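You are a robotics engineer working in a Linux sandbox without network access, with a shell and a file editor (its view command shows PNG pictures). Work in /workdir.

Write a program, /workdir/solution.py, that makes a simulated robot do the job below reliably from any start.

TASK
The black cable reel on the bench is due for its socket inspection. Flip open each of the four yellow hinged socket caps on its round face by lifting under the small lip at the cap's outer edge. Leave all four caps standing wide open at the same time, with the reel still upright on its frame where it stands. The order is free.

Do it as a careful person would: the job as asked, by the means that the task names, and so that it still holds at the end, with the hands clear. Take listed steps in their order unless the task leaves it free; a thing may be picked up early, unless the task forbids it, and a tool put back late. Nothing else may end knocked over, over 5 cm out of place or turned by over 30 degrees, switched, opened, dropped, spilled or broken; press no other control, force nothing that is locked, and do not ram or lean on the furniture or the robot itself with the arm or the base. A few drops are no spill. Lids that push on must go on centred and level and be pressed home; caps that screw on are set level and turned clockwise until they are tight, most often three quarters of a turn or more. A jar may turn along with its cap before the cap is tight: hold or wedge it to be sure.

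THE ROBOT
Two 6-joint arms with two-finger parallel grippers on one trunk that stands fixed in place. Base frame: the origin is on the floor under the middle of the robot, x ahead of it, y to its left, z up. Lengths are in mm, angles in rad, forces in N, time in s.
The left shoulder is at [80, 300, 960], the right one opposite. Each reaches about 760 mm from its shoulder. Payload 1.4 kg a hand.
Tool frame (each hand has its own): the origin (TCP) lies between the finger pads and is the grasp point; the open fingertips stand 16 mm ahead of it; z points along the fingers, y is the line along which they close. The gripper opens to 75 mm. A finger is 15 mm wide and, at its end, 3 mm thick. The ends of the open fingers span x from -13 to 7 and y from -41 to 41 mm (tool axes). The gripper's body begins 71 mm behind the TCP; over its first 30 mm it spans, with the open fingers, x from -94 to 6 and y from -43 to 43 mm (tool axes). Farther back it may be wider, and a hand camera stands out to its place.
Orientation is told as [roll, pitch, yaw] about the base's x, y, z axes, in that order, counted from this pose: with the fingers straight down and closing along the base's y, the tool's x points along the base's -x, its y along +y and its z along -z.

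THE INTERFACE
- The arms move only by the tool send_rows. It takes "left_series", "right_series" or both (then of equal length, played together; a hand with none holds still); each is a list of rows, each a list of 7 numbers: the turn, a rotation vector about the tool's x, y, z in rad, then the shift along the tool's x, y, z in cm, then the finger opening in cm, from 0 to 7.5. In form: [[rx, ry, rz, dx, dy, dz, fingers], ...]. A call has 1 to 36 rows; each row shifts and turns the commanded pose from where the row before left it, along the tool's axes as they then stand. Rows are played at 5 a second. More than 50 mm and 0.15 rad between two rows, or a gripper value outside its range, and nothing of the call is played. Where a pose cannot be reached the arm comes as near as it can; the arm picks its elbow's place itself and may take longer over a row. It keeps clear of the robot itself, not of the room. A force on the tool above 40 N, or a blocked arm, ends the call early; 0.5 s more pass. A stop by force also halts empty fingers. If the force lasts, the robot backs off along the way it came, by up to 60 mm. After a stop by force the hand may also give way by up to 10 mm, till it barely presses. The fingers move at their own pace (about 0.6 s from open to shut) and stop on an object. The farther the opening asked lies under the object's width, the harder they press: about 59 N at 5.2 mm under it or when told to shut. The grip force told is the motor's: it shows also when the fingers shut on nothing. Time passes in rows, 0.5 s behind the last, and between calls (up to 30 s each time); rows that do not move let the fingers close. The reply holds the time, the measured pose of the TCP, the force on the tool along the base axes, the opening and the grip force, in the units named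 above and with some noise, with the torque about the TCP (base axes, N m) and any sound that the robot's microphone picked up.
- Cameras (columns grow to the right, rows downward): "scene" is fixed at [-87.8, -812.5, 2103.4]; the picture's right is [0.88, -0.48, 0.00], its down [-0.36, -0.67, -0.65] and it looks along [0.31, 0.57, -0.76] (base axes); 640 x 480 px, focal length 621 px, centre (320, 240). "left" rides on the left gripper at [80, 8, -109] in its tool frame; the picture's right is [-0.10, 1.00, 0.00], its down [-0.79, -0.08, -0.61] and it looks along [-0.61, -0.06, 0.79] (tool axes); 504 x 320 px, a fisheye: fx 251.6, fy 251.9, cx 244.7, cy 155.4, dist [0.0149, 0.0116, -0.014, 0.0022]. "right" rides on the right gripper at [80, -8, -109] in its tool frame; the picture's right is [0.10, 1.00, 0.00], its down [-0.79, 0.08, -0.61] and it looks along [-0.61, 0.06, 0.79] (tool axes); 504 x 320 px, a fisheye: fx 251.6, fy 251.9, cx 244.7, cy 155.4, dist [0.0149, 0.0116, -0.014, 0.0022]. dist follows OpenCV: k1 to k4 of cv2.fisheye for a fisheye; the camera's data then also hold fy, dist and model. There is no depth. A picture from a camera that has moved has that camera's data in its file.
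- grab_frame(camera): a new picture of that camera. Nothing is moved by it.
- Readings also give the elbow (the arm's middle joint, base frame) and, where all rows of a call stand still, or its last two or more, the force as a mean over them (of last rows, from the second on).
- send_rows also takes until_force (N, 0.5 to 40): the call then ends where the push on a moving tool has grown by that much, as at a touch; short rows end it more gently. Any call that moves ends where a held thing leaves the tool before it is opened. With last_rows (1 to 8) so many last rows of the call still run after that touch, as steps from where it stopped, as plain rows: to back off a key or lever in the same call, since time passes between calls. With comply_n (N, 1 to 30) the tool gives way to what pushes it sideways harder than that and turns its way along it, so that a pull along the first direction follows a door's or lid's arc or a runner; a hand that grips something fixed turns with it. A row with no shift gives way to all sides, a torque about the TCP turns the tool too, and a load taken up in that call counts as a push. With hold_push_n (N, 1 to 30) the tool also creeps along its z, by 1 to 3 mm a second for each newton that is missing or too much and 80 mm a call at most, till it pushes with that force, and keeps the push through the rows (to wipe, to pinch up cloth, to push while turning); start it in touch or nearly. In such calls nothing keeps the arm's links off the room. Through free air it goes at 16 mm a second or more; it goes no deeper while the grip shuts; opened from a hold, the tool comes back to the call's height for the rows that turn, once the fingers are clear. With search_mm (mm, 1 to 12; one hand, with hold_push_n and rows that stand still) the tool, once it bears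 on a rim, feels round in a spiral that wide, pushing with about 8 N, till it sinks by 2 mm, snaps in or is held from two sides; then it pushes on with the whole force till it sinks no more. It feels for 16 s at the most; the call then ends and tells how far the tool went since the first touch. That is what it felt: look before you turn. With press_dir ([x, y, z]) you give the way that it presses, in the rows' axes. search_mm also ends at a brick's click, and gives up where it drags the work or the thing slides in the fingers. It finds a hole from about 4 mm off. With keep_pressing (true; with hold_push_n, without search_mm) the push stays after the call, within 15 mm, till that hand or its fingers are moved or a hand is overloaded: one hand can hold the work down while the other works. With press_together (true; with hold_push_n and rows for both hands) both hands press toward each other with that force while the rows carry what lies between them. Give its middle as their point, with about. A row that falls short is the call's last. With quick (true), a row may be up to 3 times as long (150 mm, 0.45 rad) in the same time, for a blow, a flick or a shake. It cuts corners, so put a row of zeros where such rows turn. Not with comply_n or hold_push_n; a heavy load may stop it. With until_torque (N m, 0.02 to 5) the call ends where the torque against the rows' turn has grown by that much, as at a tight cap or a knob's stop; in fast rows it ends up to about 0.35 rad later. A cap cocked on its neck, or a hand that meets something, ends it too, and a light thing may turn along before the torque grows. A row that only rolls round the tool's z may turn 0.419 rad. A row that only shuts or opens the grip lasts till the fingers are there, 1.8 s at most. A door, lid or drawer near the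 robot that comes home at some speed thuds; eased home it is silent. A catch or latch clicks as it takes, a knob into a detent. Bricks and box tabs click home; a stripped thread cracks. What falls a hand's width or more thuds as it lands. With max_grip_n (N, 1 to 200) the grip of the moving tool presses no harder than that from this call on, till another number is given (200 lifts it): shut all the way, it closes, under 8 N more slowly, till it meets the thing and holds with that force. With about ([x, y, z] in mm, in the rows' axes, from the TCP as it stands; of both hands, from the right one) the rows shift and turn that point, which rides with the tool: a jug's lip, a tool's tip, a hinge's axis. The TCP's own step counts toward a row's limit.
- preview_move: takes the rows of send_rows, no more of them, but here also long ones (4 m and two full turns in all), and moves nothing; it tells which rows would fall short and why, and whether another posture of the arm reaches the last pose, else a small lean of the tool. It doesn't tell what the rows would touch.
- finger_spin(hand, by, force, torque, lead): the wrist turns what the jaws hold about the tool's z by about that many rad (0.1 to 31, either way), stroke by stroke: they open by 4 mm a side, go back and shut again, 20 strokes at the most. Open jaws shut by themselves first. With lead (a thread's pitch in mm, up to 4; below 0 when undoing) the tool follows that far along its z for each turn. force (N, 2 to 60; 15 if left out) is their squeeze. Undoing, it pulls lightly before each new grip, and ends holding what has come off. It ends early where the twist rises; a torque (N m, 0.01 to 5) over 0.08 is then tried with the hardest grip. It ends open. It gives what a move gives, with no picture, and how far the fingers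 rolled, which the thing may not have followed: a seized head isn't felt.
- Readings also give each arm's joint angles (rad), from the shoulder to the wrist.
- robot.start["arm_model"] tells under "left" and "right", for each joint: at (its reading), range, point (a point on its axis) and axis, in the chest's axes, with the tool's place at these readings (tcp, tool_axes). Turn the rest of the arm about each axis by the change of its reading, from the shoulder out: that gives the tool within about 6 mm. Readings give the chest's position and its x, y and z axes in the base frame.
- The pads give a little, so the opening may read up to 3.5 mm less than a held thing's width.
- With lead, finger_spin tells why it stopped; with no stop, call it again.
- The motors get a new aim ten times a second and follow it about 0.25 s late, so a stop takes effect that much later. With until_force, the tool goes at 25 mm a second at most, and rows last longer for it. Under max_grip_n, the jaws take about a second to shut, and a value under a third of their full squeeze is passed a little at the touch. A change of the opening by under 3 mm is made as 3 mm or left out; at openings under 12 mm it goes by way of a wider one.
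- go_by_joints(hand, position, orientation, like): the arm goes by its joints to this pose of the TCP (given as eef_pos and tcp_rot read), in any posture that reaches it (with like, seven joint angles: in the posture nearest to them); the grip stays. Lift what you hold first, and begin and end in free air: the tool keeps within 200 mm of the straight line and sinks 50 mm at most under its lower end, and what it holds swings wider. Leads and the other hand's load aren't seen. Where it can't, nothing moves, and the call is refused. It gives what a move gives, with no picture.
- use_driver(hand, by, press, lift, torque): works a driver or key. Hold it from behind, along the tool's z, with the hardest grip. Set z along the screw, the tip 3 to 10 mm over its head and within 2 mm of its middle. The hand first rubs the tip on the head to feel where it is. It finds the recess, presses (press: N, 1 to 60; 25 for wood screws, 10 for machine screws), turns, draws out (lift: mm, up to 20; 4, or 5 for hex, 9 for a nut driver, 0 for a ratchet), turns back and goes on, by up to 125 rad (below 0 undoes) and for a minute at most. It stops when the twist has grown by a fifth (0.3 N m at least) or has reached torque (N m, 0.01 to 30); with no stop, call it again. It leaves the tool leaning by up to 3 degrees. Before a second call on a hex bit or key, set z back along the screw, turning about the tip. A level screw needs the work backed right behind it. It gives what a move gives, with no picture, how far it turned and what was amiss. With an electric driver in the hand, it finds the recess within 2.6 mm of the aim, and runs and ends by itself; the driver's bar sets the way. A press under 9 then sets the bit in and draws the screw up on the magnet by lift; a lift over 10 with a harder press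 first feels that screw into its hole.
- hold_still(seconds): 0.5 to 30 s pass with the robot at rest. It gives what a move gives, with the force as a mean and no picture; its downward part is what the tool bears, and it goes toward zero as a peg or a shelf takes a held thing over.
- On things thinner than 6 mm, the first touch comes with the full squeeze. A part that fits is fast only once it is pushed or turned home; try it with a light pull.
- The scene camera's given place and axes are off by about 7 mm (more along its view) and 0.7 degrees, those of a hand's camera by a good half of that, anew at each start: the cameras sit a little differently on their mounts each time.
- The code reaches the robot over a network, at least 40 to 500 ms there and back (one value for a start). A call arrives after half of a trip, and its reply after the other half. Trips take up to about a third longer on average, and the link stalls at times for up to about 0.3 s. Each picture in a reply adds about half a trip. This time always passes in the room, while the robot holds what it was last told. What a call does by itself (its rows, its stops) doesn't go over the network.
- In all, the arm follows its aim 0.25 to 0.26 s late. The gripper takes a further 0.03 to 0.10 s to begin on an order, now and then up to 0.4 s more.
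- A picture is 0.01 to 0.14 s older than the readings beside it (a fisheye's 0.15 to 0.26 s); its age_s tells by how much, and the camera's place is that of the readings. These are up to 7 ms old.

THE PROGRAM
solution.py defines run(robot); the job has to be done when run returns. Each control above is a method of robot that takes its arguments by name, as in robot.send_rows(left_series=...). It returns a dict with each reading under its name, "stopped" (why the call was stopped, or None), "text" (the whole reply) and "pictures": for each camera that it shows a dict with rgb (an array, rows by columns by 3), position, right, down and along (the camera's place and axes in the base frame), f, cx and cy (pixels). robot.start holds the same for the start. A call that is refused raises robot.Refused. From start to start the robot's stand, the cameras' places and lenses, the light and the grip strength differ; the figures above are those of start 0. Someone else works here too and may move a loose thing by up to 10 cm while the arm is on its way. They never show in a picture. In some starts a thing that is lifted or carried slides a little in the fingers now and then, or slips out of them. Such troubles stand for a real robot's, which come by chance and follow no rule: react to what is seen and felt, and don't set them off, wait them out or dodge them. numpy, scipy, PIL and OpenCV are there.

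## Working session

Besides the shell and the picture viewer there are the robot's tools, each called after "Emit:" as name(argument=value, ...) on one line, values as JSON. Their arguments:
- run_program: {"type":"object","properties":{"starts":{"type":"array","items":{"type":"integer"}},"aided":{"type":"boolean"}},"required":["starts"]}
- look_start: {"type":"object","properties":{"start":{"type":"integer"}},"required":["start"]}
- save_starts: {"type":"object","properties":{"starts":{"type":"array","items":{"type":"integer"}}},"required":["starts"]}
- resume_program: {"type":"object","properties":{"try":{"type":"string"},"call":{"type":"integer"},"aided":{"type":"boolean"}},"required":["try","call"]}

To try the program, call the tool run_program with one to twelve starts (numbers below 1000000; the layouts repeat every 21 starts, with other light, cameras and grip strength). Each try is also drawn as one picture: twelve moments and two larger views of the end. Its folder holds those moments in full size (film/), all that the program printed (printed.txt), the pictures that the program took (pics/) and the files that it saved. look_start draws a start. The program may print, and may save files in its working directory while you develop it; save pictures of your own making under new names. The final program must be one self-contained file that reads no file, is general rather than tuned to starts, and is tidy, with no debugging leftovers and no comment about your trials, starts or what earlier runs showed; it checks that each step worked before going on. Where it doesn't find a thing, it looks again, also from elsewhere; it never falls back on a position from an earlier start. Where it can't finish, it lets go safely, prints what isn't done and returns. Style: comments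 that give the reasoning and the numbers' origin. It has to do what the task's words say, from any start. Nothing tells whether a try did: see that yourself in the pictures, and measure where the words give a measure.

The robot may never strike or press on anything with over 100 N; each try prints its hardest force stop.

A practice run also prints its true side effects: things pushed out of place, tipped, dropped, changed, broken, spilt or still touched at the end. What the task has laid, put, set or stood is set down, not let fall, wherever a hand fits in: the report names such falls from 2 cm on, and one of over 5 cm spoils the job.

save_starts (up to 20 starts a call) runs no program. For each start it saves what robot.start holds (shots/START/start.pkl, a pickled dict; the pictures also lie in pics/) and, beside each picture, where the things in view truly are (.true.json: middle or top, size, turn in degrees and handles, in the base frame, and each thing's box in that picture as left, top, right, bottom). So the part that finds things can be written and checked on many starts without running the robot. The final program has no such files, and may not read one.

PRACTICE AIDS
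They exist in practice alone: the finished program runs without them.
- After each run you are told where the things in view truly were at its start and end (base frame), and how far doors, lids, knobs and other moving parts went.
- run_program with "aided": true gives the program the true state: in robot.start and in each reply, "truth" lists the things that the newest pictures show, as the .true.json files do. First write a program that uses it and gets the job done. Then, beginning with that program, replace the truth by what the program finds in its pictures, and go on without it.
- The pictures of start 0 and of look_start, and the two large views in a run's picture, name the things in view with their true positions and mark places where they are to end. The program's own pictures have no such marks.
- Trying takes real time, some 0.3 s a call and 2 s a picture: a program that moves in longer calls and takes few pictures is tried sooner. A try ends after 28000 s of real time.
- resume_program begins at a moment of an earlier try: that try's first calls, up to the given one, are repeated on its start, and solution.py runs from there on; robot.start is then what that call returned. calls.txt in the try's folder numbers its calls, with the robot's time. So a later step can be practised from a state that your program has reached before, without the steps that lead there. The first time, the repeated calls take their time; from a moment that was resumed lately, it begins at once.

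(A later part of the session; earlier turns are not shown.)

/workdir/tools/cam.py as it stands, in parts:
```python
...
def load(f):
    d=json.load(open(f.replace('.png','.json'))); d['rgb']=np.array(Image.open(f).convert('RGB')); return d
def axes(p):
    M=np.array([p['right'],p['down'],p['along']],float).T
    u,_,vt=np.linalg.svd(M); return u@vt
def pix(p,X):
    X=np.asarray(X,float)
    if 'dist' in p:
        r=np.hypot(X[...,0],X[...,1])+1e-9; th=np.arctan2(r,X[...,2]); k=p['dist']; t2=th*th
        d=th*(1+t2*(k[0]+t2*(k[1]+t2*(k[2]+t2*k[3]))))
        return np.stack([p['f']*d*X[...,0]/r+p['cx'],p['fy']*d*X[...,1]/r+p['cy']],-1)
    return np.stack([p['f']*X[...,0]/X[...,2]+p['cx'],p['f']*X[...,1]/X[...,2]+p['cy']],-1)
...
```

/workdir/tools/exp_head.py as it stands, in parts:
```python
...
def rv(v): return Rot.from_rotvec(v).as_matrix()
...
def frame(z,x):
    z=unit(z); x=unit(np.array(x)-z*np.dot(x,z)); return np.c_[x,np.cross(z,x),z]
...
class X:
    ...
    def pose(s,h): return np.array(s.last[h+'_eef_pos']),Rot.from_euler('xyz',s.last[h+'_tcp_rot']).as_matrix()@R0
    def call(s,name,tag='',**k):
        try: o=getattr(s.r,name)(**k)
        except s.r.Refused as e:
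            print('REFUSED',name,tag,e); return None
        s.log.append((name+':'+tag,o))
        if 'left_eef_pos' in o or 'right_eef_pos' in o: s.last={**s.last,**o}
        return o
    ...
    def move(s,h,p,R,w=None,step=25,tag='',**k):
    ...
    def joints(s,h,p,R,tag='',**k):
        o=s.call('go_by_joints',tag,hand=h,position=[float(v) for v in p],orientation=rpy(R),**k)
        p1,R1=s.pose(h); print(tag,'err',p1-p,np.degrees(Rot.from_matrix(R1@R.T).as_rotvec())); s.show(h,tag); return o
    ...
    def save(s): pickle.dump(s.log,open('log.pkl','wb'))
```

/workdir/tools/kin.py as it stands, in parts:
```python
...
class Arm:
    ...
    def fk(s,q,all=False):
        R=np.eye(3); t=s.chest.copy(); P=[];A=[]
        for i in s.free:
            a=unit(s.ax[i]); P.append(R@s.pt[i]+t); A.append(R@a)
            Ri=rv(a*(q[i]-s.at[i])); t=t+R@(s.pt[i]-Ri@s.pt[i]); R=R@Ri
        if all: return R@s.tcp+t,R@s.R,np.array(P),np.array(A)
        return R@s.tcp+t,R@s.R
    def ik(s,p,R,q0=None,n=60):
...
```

View /workdir/view/a.png

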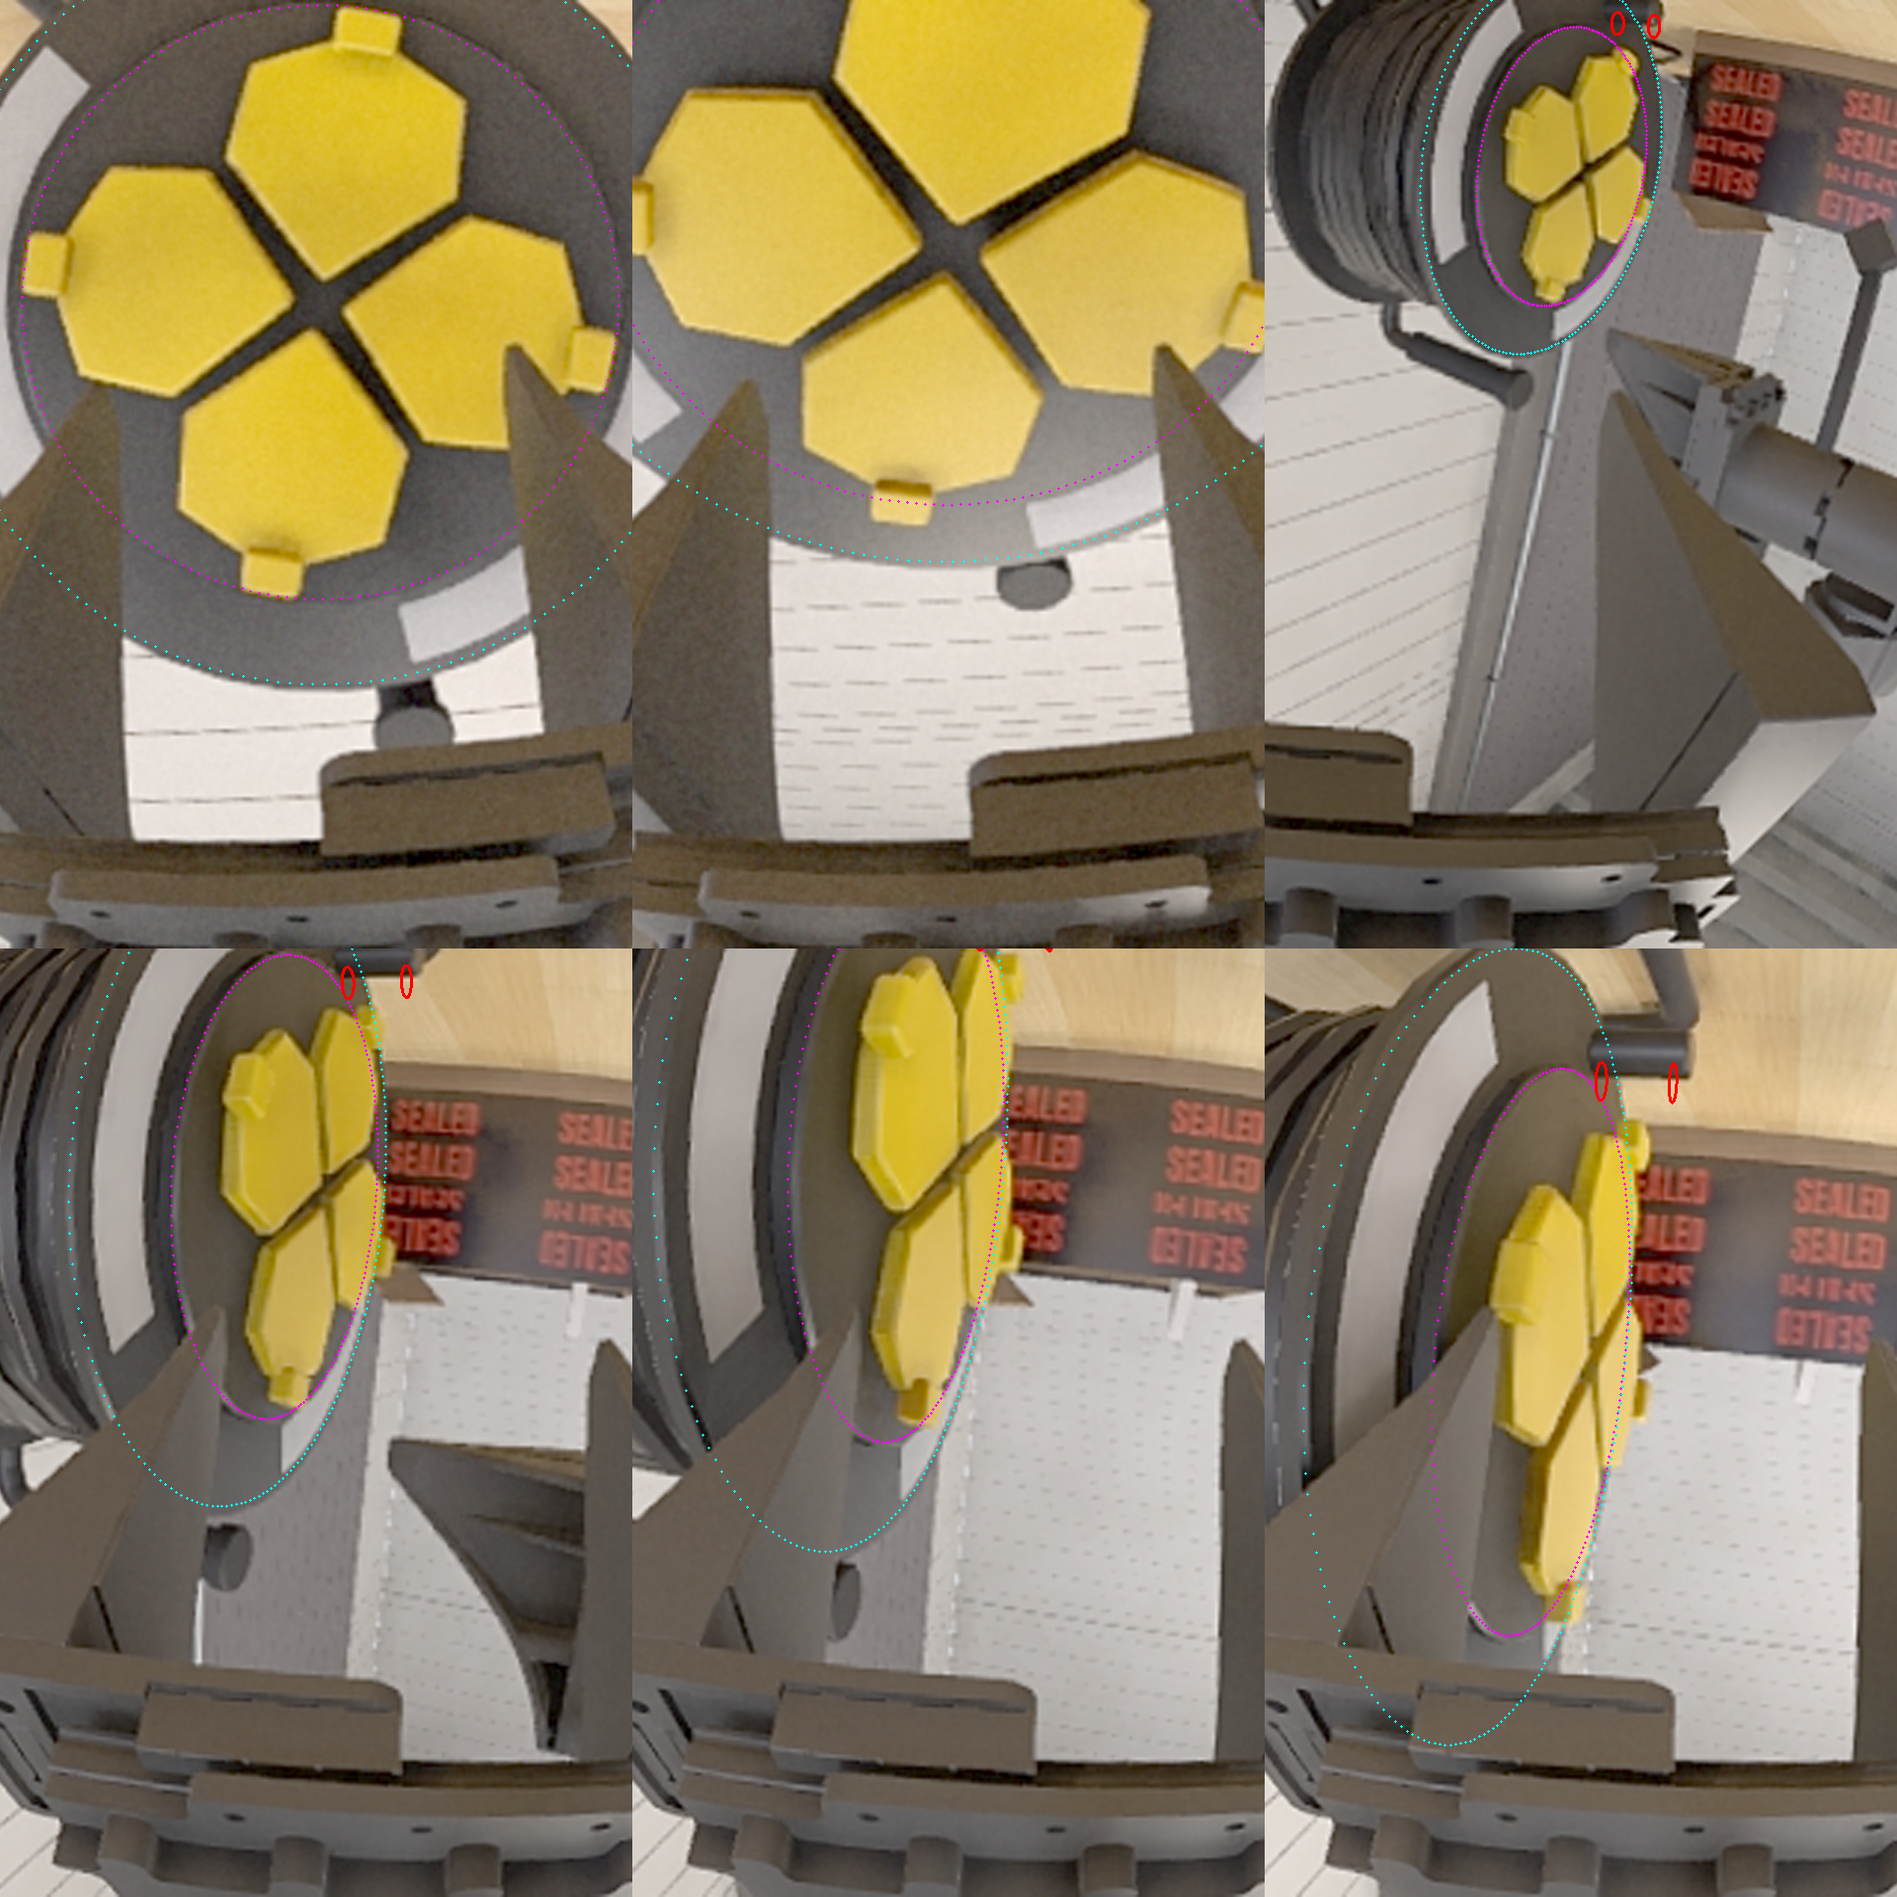

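```bash
cd /workdir; cat > tools/finger.py <<'E'
import sys; sys.path.insert(0,'tools')
from fitshape import *
import pickle
fs,poses,sh=pickle.load(open('view/shape.pkl','rb'))
log=pickle.load(open('runs/003_start0/log.pkl','rb'))
R0=np.diag([-1.,1,-1])
def tool(o,h): return np.array(o[h+'_eef_pos']),Rot.from_euler('xyz',o[h+'_tcp_rot']).as_matrix()@R0
L=dict((k,v) for k,v in log)
# camera in the tool frame as told
for tag,h in [('e','left'),('b','left'),('r1','right'),('r3','right')]:
    p,R=tool(L['send_rows:'+tag],h); c=L['grab_frame:'+tag]['pictures'][h]
    print(h,R.T@(c['position']-p),(R.T@axes(c)).T.ravel().round(4).tolist(),c['age_s'])
# face in left read-frame from 012
c=load('runs/003_start0/pics/012_left.png'); R,t=poses[4]; FL=(axes(c)@R,axes(c)@t+c['position'])
ims=[]
for name,i,tag,plane,off in [('031_right',6,'r1','xz',0),('029_right',5,'r0','xz',0),('038_right',7,'h','yz',3),('042_right',7,'i','yz',3)]:
    p=load(f'runs/003_start0/pics/{name}.png'); R,t=poses[i]
    tp,tR=tool(L['send_rows:'+tag],'left')
    A,B=np.meshgrid(np.arange(-200,40,0.25),np.arange(-110,110,0.25))
    T=np.stack([B,0*A+off,A],-1) if plane=='xz' else np.stack([0*A+off,B,A],-1)
    W=T@tR.T+tp; F=(W-FL[1])@FL[0]; m=pix(p,F@R.T+t).astype(np.float32)
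    im=cv2.remap((255*(p['rgb']/255)**0.6).astype(np.uint8),m[...,0],m[...,1],cv2.INTER_CUBIC)
    for k in range(0,880,40): im[k,::4]=(0,255,255)
    for k in range(0,960,40): im[::4,k]=(0,255,255)
    im[440,::2]=(255,0,0); im[::2,800]=(255,0,0)
    ims.append(im)
Image.fromarray(np.vstack([np.hstack(ims[:2]),np.hstack(ims[2:])])).save('view/a.png')
E
python3 tools/finger.py
```

```text
left [  81.2     8.14 -108.93] [-0.0974, 0.9952, -0.0007, -0.7875, -0.0775, -0.6114, -0.6085, -0.059, 0.7913] 0.186
left [  80.85    8.03 -108.84] [-0.0975, 0.9952, -0.0, -0.7876, -0.0771, -0.6114, -0.6085, -0.0596, 0.7913] 0.153
right [  79.73   -8.17 -109.56] [0.0983, 0.9952, -0.002, -0.7867, 0.0764, -0.6126, -0.6095, 0.0618, 0.7904] 0.207
right [  79.88   -8.11 -109.46] [0.0973, 0.9953, -0.0003, -0.7876, 0.0768, -0.6114, -0.6085, 0.0597, 0.7913] 0.193
```

View /workdir/view/a.png

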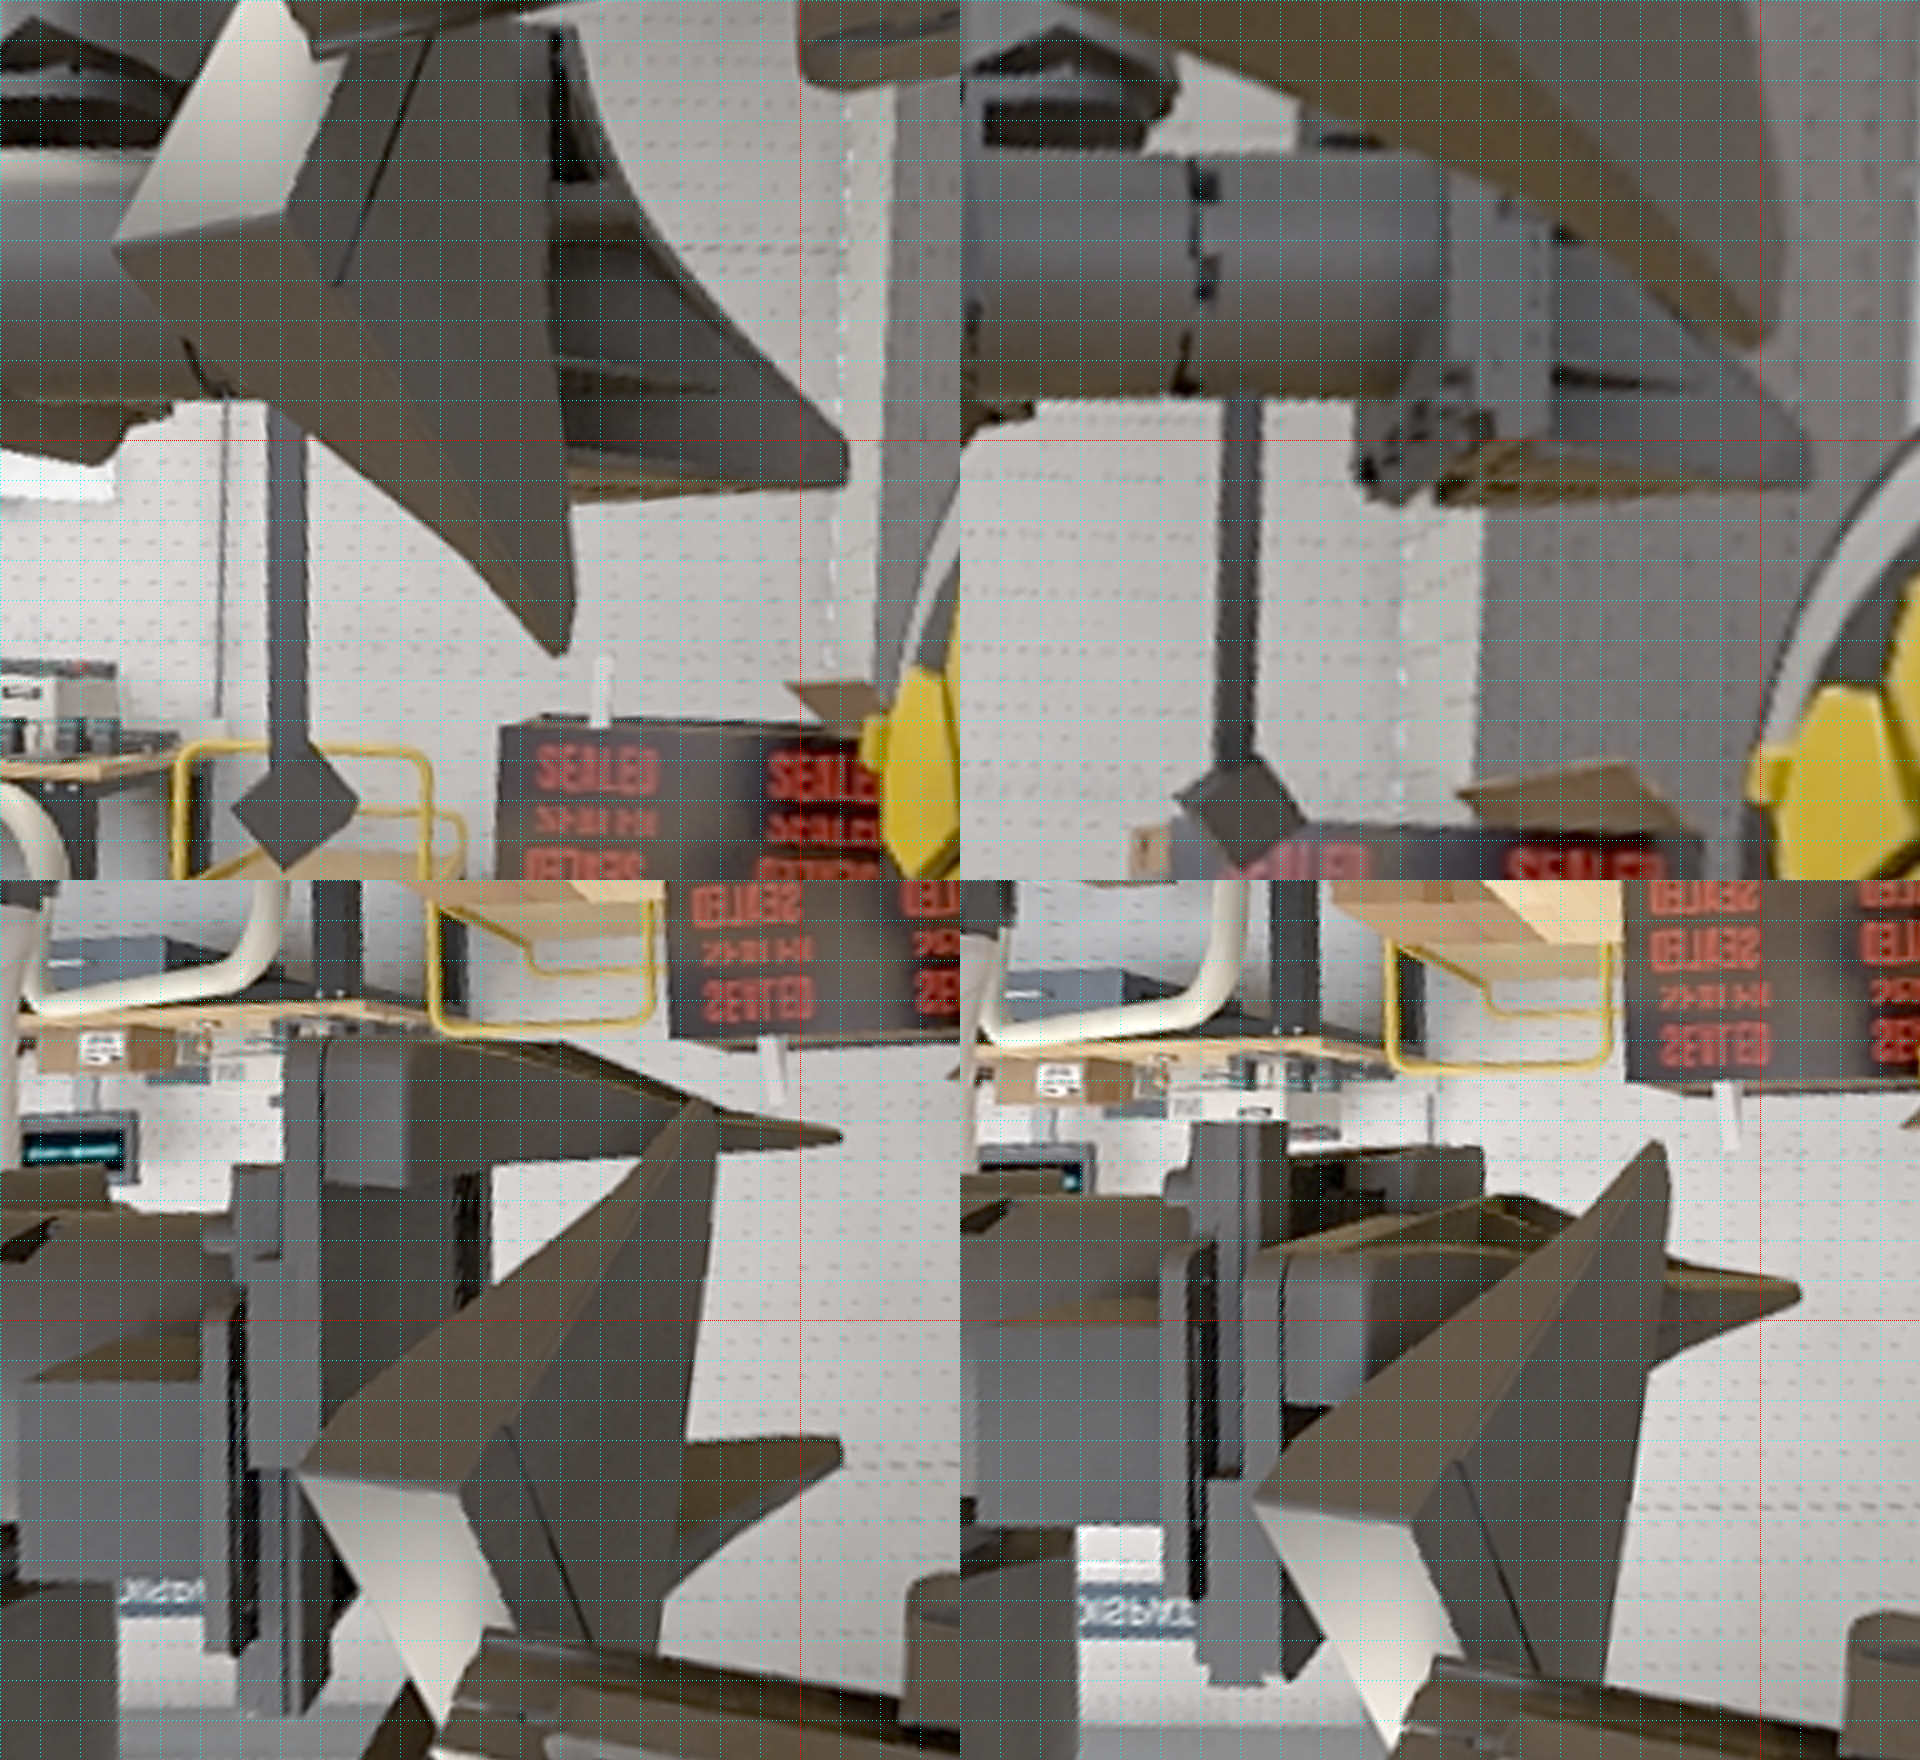

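```bash
cd /workdir; cat > tools/e2.py <<'E'
def run(robot):
    x=X(robot); rng=np.random.default_rng(1); data=[]
    fx=[t for t in robot.start['truth'] if 'first socket' in t['name']][0]['centre'][0]
    for h,sg in (('left',1),('right',-1)):
        a=Arm(robot.start,h)
        p,R=x.pose(h)
        if p[2]<1000: x.move(h,p+[-20,0,150],R,tag='up')
        for p,R in [(np.array([fx-110,80+sg*150,1080.]),frame([1,-sg*0.7,-.1],[0,0,-1])),(np.array([fx-110,80+sg*120,1150.]),frame([1,-sg*.2,-.6],[0,sg,-1]))]:
            o=x.joints(h,p,R,tag='j')
            q,e=a.ik(p,R,x.last[h+'_joint angles']); print('ik',q,e)
            cp,cR=p.copy(),R.copy(); q0=q.copy()
            data.append((h,q.copy(),cp,cR,0,o))
            for i in range(40):
                amp=[0.004,0.01,0.03][i%3]
                q=q+rng.normal(0,amp,7)*[1,1,0,1,1,1,1]-0.15*(q-q0)
                p1,R1=a.fk(q); n=[1,1,3][int(rng.integers(3))]
                r=Rot.from_matrix(cR.T@R1).as_rotvec(); d=p1-cp
                n=max(n,int(np.ceil(np.linalg.norm(r)/.14)),int(np.ceil(np.linalg.norm(d)/45)))
                rows=[];Q=cR
                for k in range(n): rows.append([float(v) for v in [*(r/n),*(Q.T@d/n/10),7.5]]); Q=Q@rv(r/n)
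                o=x.call('send_rows',**{h+'_series':rows}); cp,cR=p1,R1
                data.append((h,q.copy(),cp,cR,n,o))
                if i%8==7:
                    o=x.call('hold_still',seconds=1.5); data.append((h,q.copy(),cp,cR,-1,o))
        x.joints(h,[330,sg*330,1100],frame([1,0,-1],[0,0,-1]),tag='home')
    pickle.dump((robot.start['arm_model'],data),open('fric.pkl','wb'))
E
(cat tools/exp_head.py; sed -n '/^class Arm/,/def margin/p' tools/kin.py; cat tools/e2.py) > solution.py
```

```text
(no output)
```

Emit:
run_program(starts=[0,1], aided=true)

```text
start 0: the program ran to its end; ended at 222 s after 186 calls; force stops 0; side effects: none; picture: runs/004_start0/film.png
truly, at the start (base frame, mm): cable reel first socket flap middle [560.0, 68.0, 1096.0], turned to 0.1 degrees (shut 0.0, open 95.0); cable reel second socket flap middle [560.0, 36.0, 1041.0], turned to -0.0 degrees (shut 0.0, open 95.0); cable reel third socket flap middle [560.0, 91.0, 1009.0], turned to -0.0 degrees (shut 0.0, open 95.0); cable reel fourth socket flap middle [560.0, 123.0, 1064.0], turned to 0.0 degrees (shut 0.0, open 95.0); staple gun lever middle [288.0, -629.0, 914.0], turned to -0.0 degrees (shut 0.0, open 22.0); staple gun middle [359.0, -649.0, 914.0], turned -90.0 degrees; moulded foam insert middle [540.0, 535.0, 1006.0], turned -93.0 degrees; black-taped carton middle [545.0, 535.0, 980.0], turned -93.0 degrees; staple gun magazine slider middle [403.0, -753.0, 914.0], slid to 0.0 (shut 0.0, open 90.0); tall carton long front flap middle [344.0, 304.0, 653.0], turned to 96.0 degrees (shut 0.0, open 190.0); cable reel drum middle [637.0, 80.0, 1052.0], turned to 0.2 degrees (shut 0.0, open 360.0); black-taped carton long back flap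 middle [646.0, 530.0, 1079.0], turned to 42.0 degrees (shut 0.0, open 190.0); cable reel middle [643.0, 80.0, 1058.0], turned -90.0 degrees
truly, at the end (base frame, mm): cable reel first socket flap middle [560.0, 68.0, 1096.0], turned to 0.1 degrees (shut 0.0, open 95.0); cable reel second socket flap middle [560.0, 36.0, 1041.0], turned to -0.0 degrees (shut 0.0, open 95.0); cable reel third socket flap middle [560.0, 91.0, 1009.0], turned to -0.0 degrees (shut 0.0, open 95.0); cable reel fourth socket flap middle [560.0, 123.0, 1064.0], turned to 0.0 degrees (shut 0.0, open 95.0); moulded foam insert middle [540.0, 535.0, 1006.0], turned -93.0 degrees; black-taped carton middle [545.0, 535.0, 980.0], turned -93.0 degrees; staple gun lever middle [288.0, -629.0, 914.0], turned to -0.0 degrees (shut 0.0, open 22.0); staple gun middle [359.0, -649.0, 914.0], turned -90.0 degrees; black-taped carton long back flap middle [646.0, 530.0, 1079.0], turned to 42.0 degrees (shut 0.0, open 190.0); cable reel drum middle [637.0, 80.0, 1052.0], turned to 0.2 degrees (shut 0.0, open 360.0); stretch film dispenser middle [719.0, -287.0, 936.0], turned -52.0 degrees; cable reel middle [643.0, 80.0, 1058.0], turned -90.0 degrees
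truly, parts that move: cable reel first socket flap turns from 0 (shut) to 95 (open) degrees: 0.1 at the start, 0.1 to 0.1 on the way, 0.1 at the end; cable reel second socket flap turns from 0 (shut) to 95 (open) degrees: -0 at the start, -0 to -0 on the way, -0 at the end; cable reel third socket flap turns from 0 (shut) to 95 (open) degrees: -0 at the start, -0 to -0 on the way, -0 at the end; cable reel fourth socket flap turns from 0 (shut) to 95 (open) degrees: 0 at the start, 0 to 0 on the way, 0 at the end; staple gun lever turns from 0 (shut) to 22 (open) degrees: -0 at the start, -0 to -0 on the way, -0 at the end; staple gun magazine slider slides from 0 (shut) to 90 (open) mm: 0 at the start, 0 to 0 on the way, 0 at the end; tall carton long front flap turns from 0 (shut) to 190 (open) degrees: 96 at the start, 96 to 96 on the way, 96 at the end; cable reel drum turns from 0 (shut) to 360 (open) degrees: 0.2 at the start, 0.2 to 0.2 on the way, 0.2 at the end
j err [ 2.1 -0.8  0.7] [-0.058  0.52  -0.002]
j left t 1.5 [452.1, 229.2, 1080.7] [-0.068, -1.482, -0.543] F [3.3, -1.1, 1.6] w 75.0 q [-0.086, -0.293, 0.0, 2.365, -0.384, 0.878, -0.068] None
ik [-0.089 -0.302  0.     2.379 -0.4    0.873 -0.069] 0.00011476569666461481
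j err [-1.   0.3 -1.3] [-0.307 -0.241 -0.007]
j left t 55.3 [449.0, 200.3, 1148.7] [0.885, -0.654, -1.309] F [-1.7, 1.8, -2.5] w 75.0 q [0.387, -0.176, 0.0, 1.679, 0.602, 1.731, -0.695] None
ik [ 0.388 -0.166  0.     1.659  0.617  1.735 -0.698] 0.00016783418108619758
home err [3.2 0.5 2.7] [ 0.643 -0.61   0.251]
home left t 108.2 [333.2, 330.5, 1102.7] [0.016, -0.796, -0.007] F [3.5, -0.9, 4.3] w 75.0 q [-0.154, -0.449, 0.0, 1.833, 0.969, 1.471, -0.113] None
j err [ 2.3 -0.2 -0.6] [-0.089  0.221 -0.158]
j right t 109.8 [452.3, -70.2, 1079.4] [0.011, -1.485, 0.597] F [2.3, 0.9, 2.7] w 75.0 q [0.487, -0.154, 0.0, 2.276, -0.466, 1.452, -0.009] None
ik [ 0.49  -0.162  0.     2.282 -0.467  1.45  -0.01 ] 0.009088762478095216
j err [-0.4 -1.   0.4] [ 0.469  0.138 -0.081]
j right t 166.1 [449.6, -41.0, 1150.4] [-0.876, -0.655, 1.302] F [-2.5, -4.0, -4.3] w 75.0 q [0.796, 0.197, 0.0, 1.265, 0.726, 2.075, -0.454] None
ik [ 0.799  0.204  0.     1.261  0.726  2.08  -0.46 ] 0.008610453839216308
home err [ 3.2 -1.5  2.3] [-0.561 -0.724 -0.112]
home right t 222.1 [333.2, -331.5, 1102.3] [-0.014, -0.798, 0.008] F [1.5, 0.3, 2.9] w 75.0 q [-0.161, -0.452, 0.0, 1.836, 0.963, 1.464, -0.119] None

start 1: the program ran to its end; ended at 216 s after 188 calls; force stops 2, the hardest at 54 N; side effects: none; picture: runs/004_start1/film.png
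truly, at the start (base frame, mm): cable reel first socket flap middle [660.0, 68.0, 1096.0], turned to 0.1 degrees (shut 0.0, open 95.0); cable reel second socket flap middle [660.0, 36.0, 1041.0], turned to -0.0 degrees (shut 0.0, open 95.0); cable reel third socket flap middle [660.0, 91.0, 1009.0], turned to -0.0 degrees (shut 0.0, open 95.0); cable reel fourth socket flap middle [660.0, 123.0, 1064.0], turned to 0.0 degrees (shut 0.0, open 95.0); tall carton long front flap middle [444.0, 304.0, 653.0], turned to 96.0 degrees (shut 0.0, open 190.0); staple gun lever middle [388.0, -629.0, 914.0], turned to -0.0 degrees (shut 0.0, open 22.0); paper roll stand far brake knob middle [246.0, 501.0, 605.0], turned to -0.0 degrees (shut 0.0, open 120.0); staple gun middle [459.0, -649.0, 914.0], turned -90.0 degrees; paper roll stand tear bar middle [20.0, 552.0, 754.0], turned to -0.0 degrees (shut 0.0, open 18.0); moulded foam insert middle [640.0, 535.0, 1006.0], turned -93.0 degrees; tall carton short right flap middle [608.0, 200.0, 618.0], turned to 61.7 degrees (shut 0.0, open 190.0); black-taped carton middle [645.0, 535.0, 980.0], turned -93.0 degrees
truly, at the end (base frame, mm): cable reel first socket flap middle [660.0, 68.0, 1096.0], turned to 0.1 degrees (shut 0.0, open 95.0); cable reel second socket flap middle [660.0, 36.0, 1041.0], turned to -0.0 degrees (shut 0.0, open 95.0); cable reel third socket flap middle [660.0, 91.0, 1009.0], turned to -0.0 degrees (shut 0.0, open 95.0); cable reel fourth socket flap middle [660.0, 123.0, 1064.0], turned to 0.0 degrees (shut 0.0, open 95.0); staple gun lever middle [388.0, -629.0, 914.0], turned to -0.0 degrees (shut 0.0, open 22.0); staple gun middle [459.0, -649.0, 914.0], turned -90.0 degrees; moulded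 foam insert middle [640.0, 535.0, 1006.0], turned -93.0 degrees; black-taped carton middle [645.0, 535.0, 980.0], turned -93.0 degrees
truly, parts that move: cable reel first socket flap turns from 0 (shut) to 95 (open) degrees: 0.1 at the start, 0.1 to 0.1 on the way, 0.1 at the end; cable reel second socket flap turns from 0 (shut) to 95 (open) degrees: -0 at the start, -0 to -0 on the way, -0 at the end; cable reel third socket flap turns from 0 (shut) to 95 (open) degrees: -0 at the start, -0 to -0 on the way, -0 at the end; cable reel fourth socket flap turns from 0 (shut) to 95 (open) degrees: 0 at the start, 0 to 0 on the way, 0 at the end; tall carton long front flap turns from 0 (shut) to 190 (open) degrees: 96 at the start, 96 to 96 on the way, 96 at the end; staple gun lever turns from 0 (shut) to 22 (open) degrees: -0 at the start, -0 to -0 on the way, -0 at the end; paper roll stand far brake knob turns from 0 (shut) to 120 (open) degrees: -0 at the start, -0 to -0 on the way, -0 at the end; paper roll stand tear bar turns from 0 (shut) to 18 (open) degrees: -0 at the start, -0 to -0 on the way, -0 at the end
REFUSED send_rows up 7.51 is not a number from 0 to 7.5
up err [  20.    0. -150.] [0. 0. 0.]
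up left t 0.0 [306.3, 300.0, 884.3] [0.007, -0.004, -0.009] F [0.8, -0.5, 0.4] w 75.1 q [0.005, 0.14, 0.0, 2.065, 0.934, 1.578, -0.003] None
j err [-200.    40.1 -179. ] [ 2.602 72.36  21.162]
j left t 1.5 [350.0, 270.1, 901.0] [-0.353, -0.239, 0.148] F [-6.0, -1.5, -0.4] w 75.1 q [-0.098, 0.051, 0.0, 2.121, 0.712, 1.23, 0.052] stopped (left hand): the force on the tool passed its limit at 49 N (the readings are from after the stop); the commanded pose is now the measured one
ik [-0.064  0.093  0.     2.032 -0.449  0.899 -0.065] 0.0003413888110718315
j err [ 1.8 -0.5 -4.3] [-0.321  0.462  0.046]
j left t 53.8 [551.8, 199.5, 1145.7] [0.87, -0.651, -1.299] F [-0.2, 0.0, -1.6] w 75.1 q [0.284, 0.202, 0.0, 1.297, 0.614, 1.642, -0.744] None
ik [ 0.287  0.194  0.     1.297  0.614  1.648 -0.75 ] 5.648351595578058e-05
home err [1.6 1.4 1.3] [ 0.564 -0.381  0.111]
home left t 104.7 [331.6, 331.4, 1101.3] [0.014, -0.792, -0.008] F [1.8, -1.4, 2.7] w 75.1 q [-0.161, -0.454, 0.0, 1.84, 0.969, 1.466, -0.119] None
REFUSED send_rows up 7.51 is not a number from 0 to 7.5
up err [  20.    0. -150.] [0. 0. 0.]
up right t 104.7 [304.9, -301.6, 883.9] [-0.01, 0.005, -0.014] F [0.6, 0.1, 0.8] w 75.1 q [-0.002, 0.141, 0.0, 2.066, 0.939, 1.581, 0.012] None
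j err [-197.8 -205.6 -193.7] [-27.797  69.643 -31.959]
j right t 106.1 [352.2, -275.6, 886.3] [-0.093, -0.201, 0.046] F [-2.3, -2.0, -0.2] w 75.1 q [0.131, 0.133, 0.0, 2.051, 0.766, 1.681, 0.086] stopped (right hand): the force on the tool passed its limit at 54 N (the readings are from after the stop); the commanded pose is now the measured one
ik [ 0.366  0.184  0.     1.933 -0.461  1.327 -0.02 ] 0.005888736369618053
j err [-0.3  0.2 -3.5] [0.319 0.89  0.265]
j right t 160.7 [549.7, -39.8, 1146.5] [-0.861, -0.649, 1.299] F [-7.5, -5.8, -6.6] w 75.1 q [0.634, 0.571, 0.0, 0.75, 0.838, 1.932, -0.552] None
ik [ 0.638  0.566  0.     0.757  0.825  1.947 -0.561] 0.000810519659196379
home err [ 3.2 -2.   2. ] [-0.361 -0.494  0.149]
home right t 215.5 [333.2, -332.0, 1102.0] [-0.009, -0.794, 0.009] F [2.8, 0.7, 2.3] w 75.1 q [-0.168, -0.447, 0.0, 1.833, 0.969, 1.454, -0.124] None
```

```bash
cd /workdir; cat > tools/fric.py <<'E'
import sys; sys.path.insert(0,'tools')
from kin import *
np.set_printoptions(precision=1,suppress=True,linewidth=200)
import cv2
rowsim=[]
for run,segs in [('004_start0',[0,1,2,3]),('004_start1',[1,3])]:
    am,data=pickle.load(open(f'runs/{run}/fric.pkl','rb'))
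    st={'arm_model':am,'chest position':[0,0,960]}
    for sg in segs:
        D=data[sg*46:(sg+1)*46]; h=D[0][0]; a=Arm(st,h)
        qc=np.array([d[1] for d in D]); q=np.array([d[5][h+'_joint angles'] for d in D]); n=np.array([d[4] for d in D])
        pe=np.array([a.fk(qq)[0]-d[5][h+'_eef_pos'] for qq,d in zip(q,D)])
        print(run,h,'fk err',pe.mean(0),pe.std(0))
        e=(qc-q)[:,a.free]*1000; dq=np.diff(q,axis=0)[:,a.free]*1000
        print('  hold drift',dq[n[1:]==-1].tolist().__len__(),np.abs(dq[n[1:]==-1]).max(0))
        up=[e[1:][dq[:,j]>2.5,j] for j in range(6)]; dn=[e[1:][dq[:,j]<-2.5,j] for j in range(6)]
        print('  up',np.array([u.mean() for u in up]),np.array([u.std() for u in up]),' dn',np.array([u.mean() for u in dn]),np.array([u.std() for u in dn]))
        ims=[]
        for j in range(6):
            im=np.full((300,300,3),255,np.uint8); cv2.line(im,(150,0),(150,300),(200,200,200)); cv2.line(im,(0,150),(300,150),(200,200,200))
            for k in (-20,-10,10,20): cv2.line(im,(0,150+5*k),(300,150+5*k),(230,230,230))
            for k in range(len(dq)): cv2.circle(im,(int(150+dq[k,j]*3),int(150-e[k+1,j]*5)),2,{1:(0,0,255),-1:(0,160,0)}.get(n[k+1],(255,0,0)),-1)
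            cv2.rectangle(im,(0,0),(299,299),(0,0,0)); ims.append(im)
        rowsim.append(np.hstack(ims))
cv2.imwrite('view/a.png',np.vstack(rowsim))
E
python3 tools/fric.py
```

```text
004_start0 left fk err [-0.1 -0.  -0.1] [0.1 0.3 0.3]
  hold drift 5 [1. 0. 1. 2. 2. 2.]
  up [3.6 4.  6.3 4.5 5.  3.7] [3.2 1.7 3.9 5.3 1.4 3.1]  dn [-2.2 -8.8 -9.9 -1.1 -2.  -2.5] [2.9 2.6 5.2 4.8 5.1 3.6]
004_start0 left fk err [-0.1 -0.1 -0.1] [0.2 0.3 0.4]
  hold drift 5 [2. 2. 0. 0. 0. 0.]
  up [2.6 8.  3.  4.7 1.1 2.9] [3.2 2.7 5.7 5.2 3.3 2.6]  dn [-2.1 -8.9 -7.9 -2.6 -2.2 -2.1] [3.4 4.7 5.3 6.4 4.2 3. ]
004_start0 right fk err [ 0.1  0.1 -0. ] [0.2 0.3 0.4]
  hold drift 5 [0. 2. 2. 2. 2. 0.]
  up [ 2.5 11.2  6.1  1.2  2.8  5.4] [2.3 4.3 3.5 6.3 5.8 2.8]  dn [-1.5 -8.8 -8.3 -4.9 -3.1 -4.3] [2.8 3.1 3.5 7.1 4.3 2.2]
004_start0 right fk err [ 0.1 -0.   0. ] [0.2 0.2 0.4]
  hold drift 5 [2. 5. 4. 8. 2. 2.]
  up [3.5 8.6 3.4 3.  5.8 2.8] [2.6 4.1 8.4 5.4 3.9 2.4]  dn [ -0.9 -10.4  -2.8  -5.5  -3.   -5.1] [1.8 7.5 6.3 7.2 3.3 3. ]
004_start1 left fk err [-0.  0. -0.] [0.2 0.3 0.3]
  hold drift 5 [0. 2. 1. 1. 0. 2.]
  up [2.9 8.4 4.  2.8 3.1 4.8] [2.  3.6 3.  6.  3.1 3.1]  dn [ -2.6 -10.8  -6.7  -5.8  -4.4  -4.8] [2.4 1.7 4.4 4.3 4.2 2.6]
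004_start1 right fk err [-0.1  0.1 -0. ] [0.2 0.3 0.4]
  hold drift 5 [1. 2. 2. 2. 4. 1.]
  up [ 4.   7.3 -4.7  3.6  7.2  4.8] [1.6 5.5 5.9 5.3 3.8 2.7]  dn [-1.8 -7.6 -6.4 -1.3 -1.  -4.4] [1.5 3.2 8.6 4.8 3.6 2.6]
```

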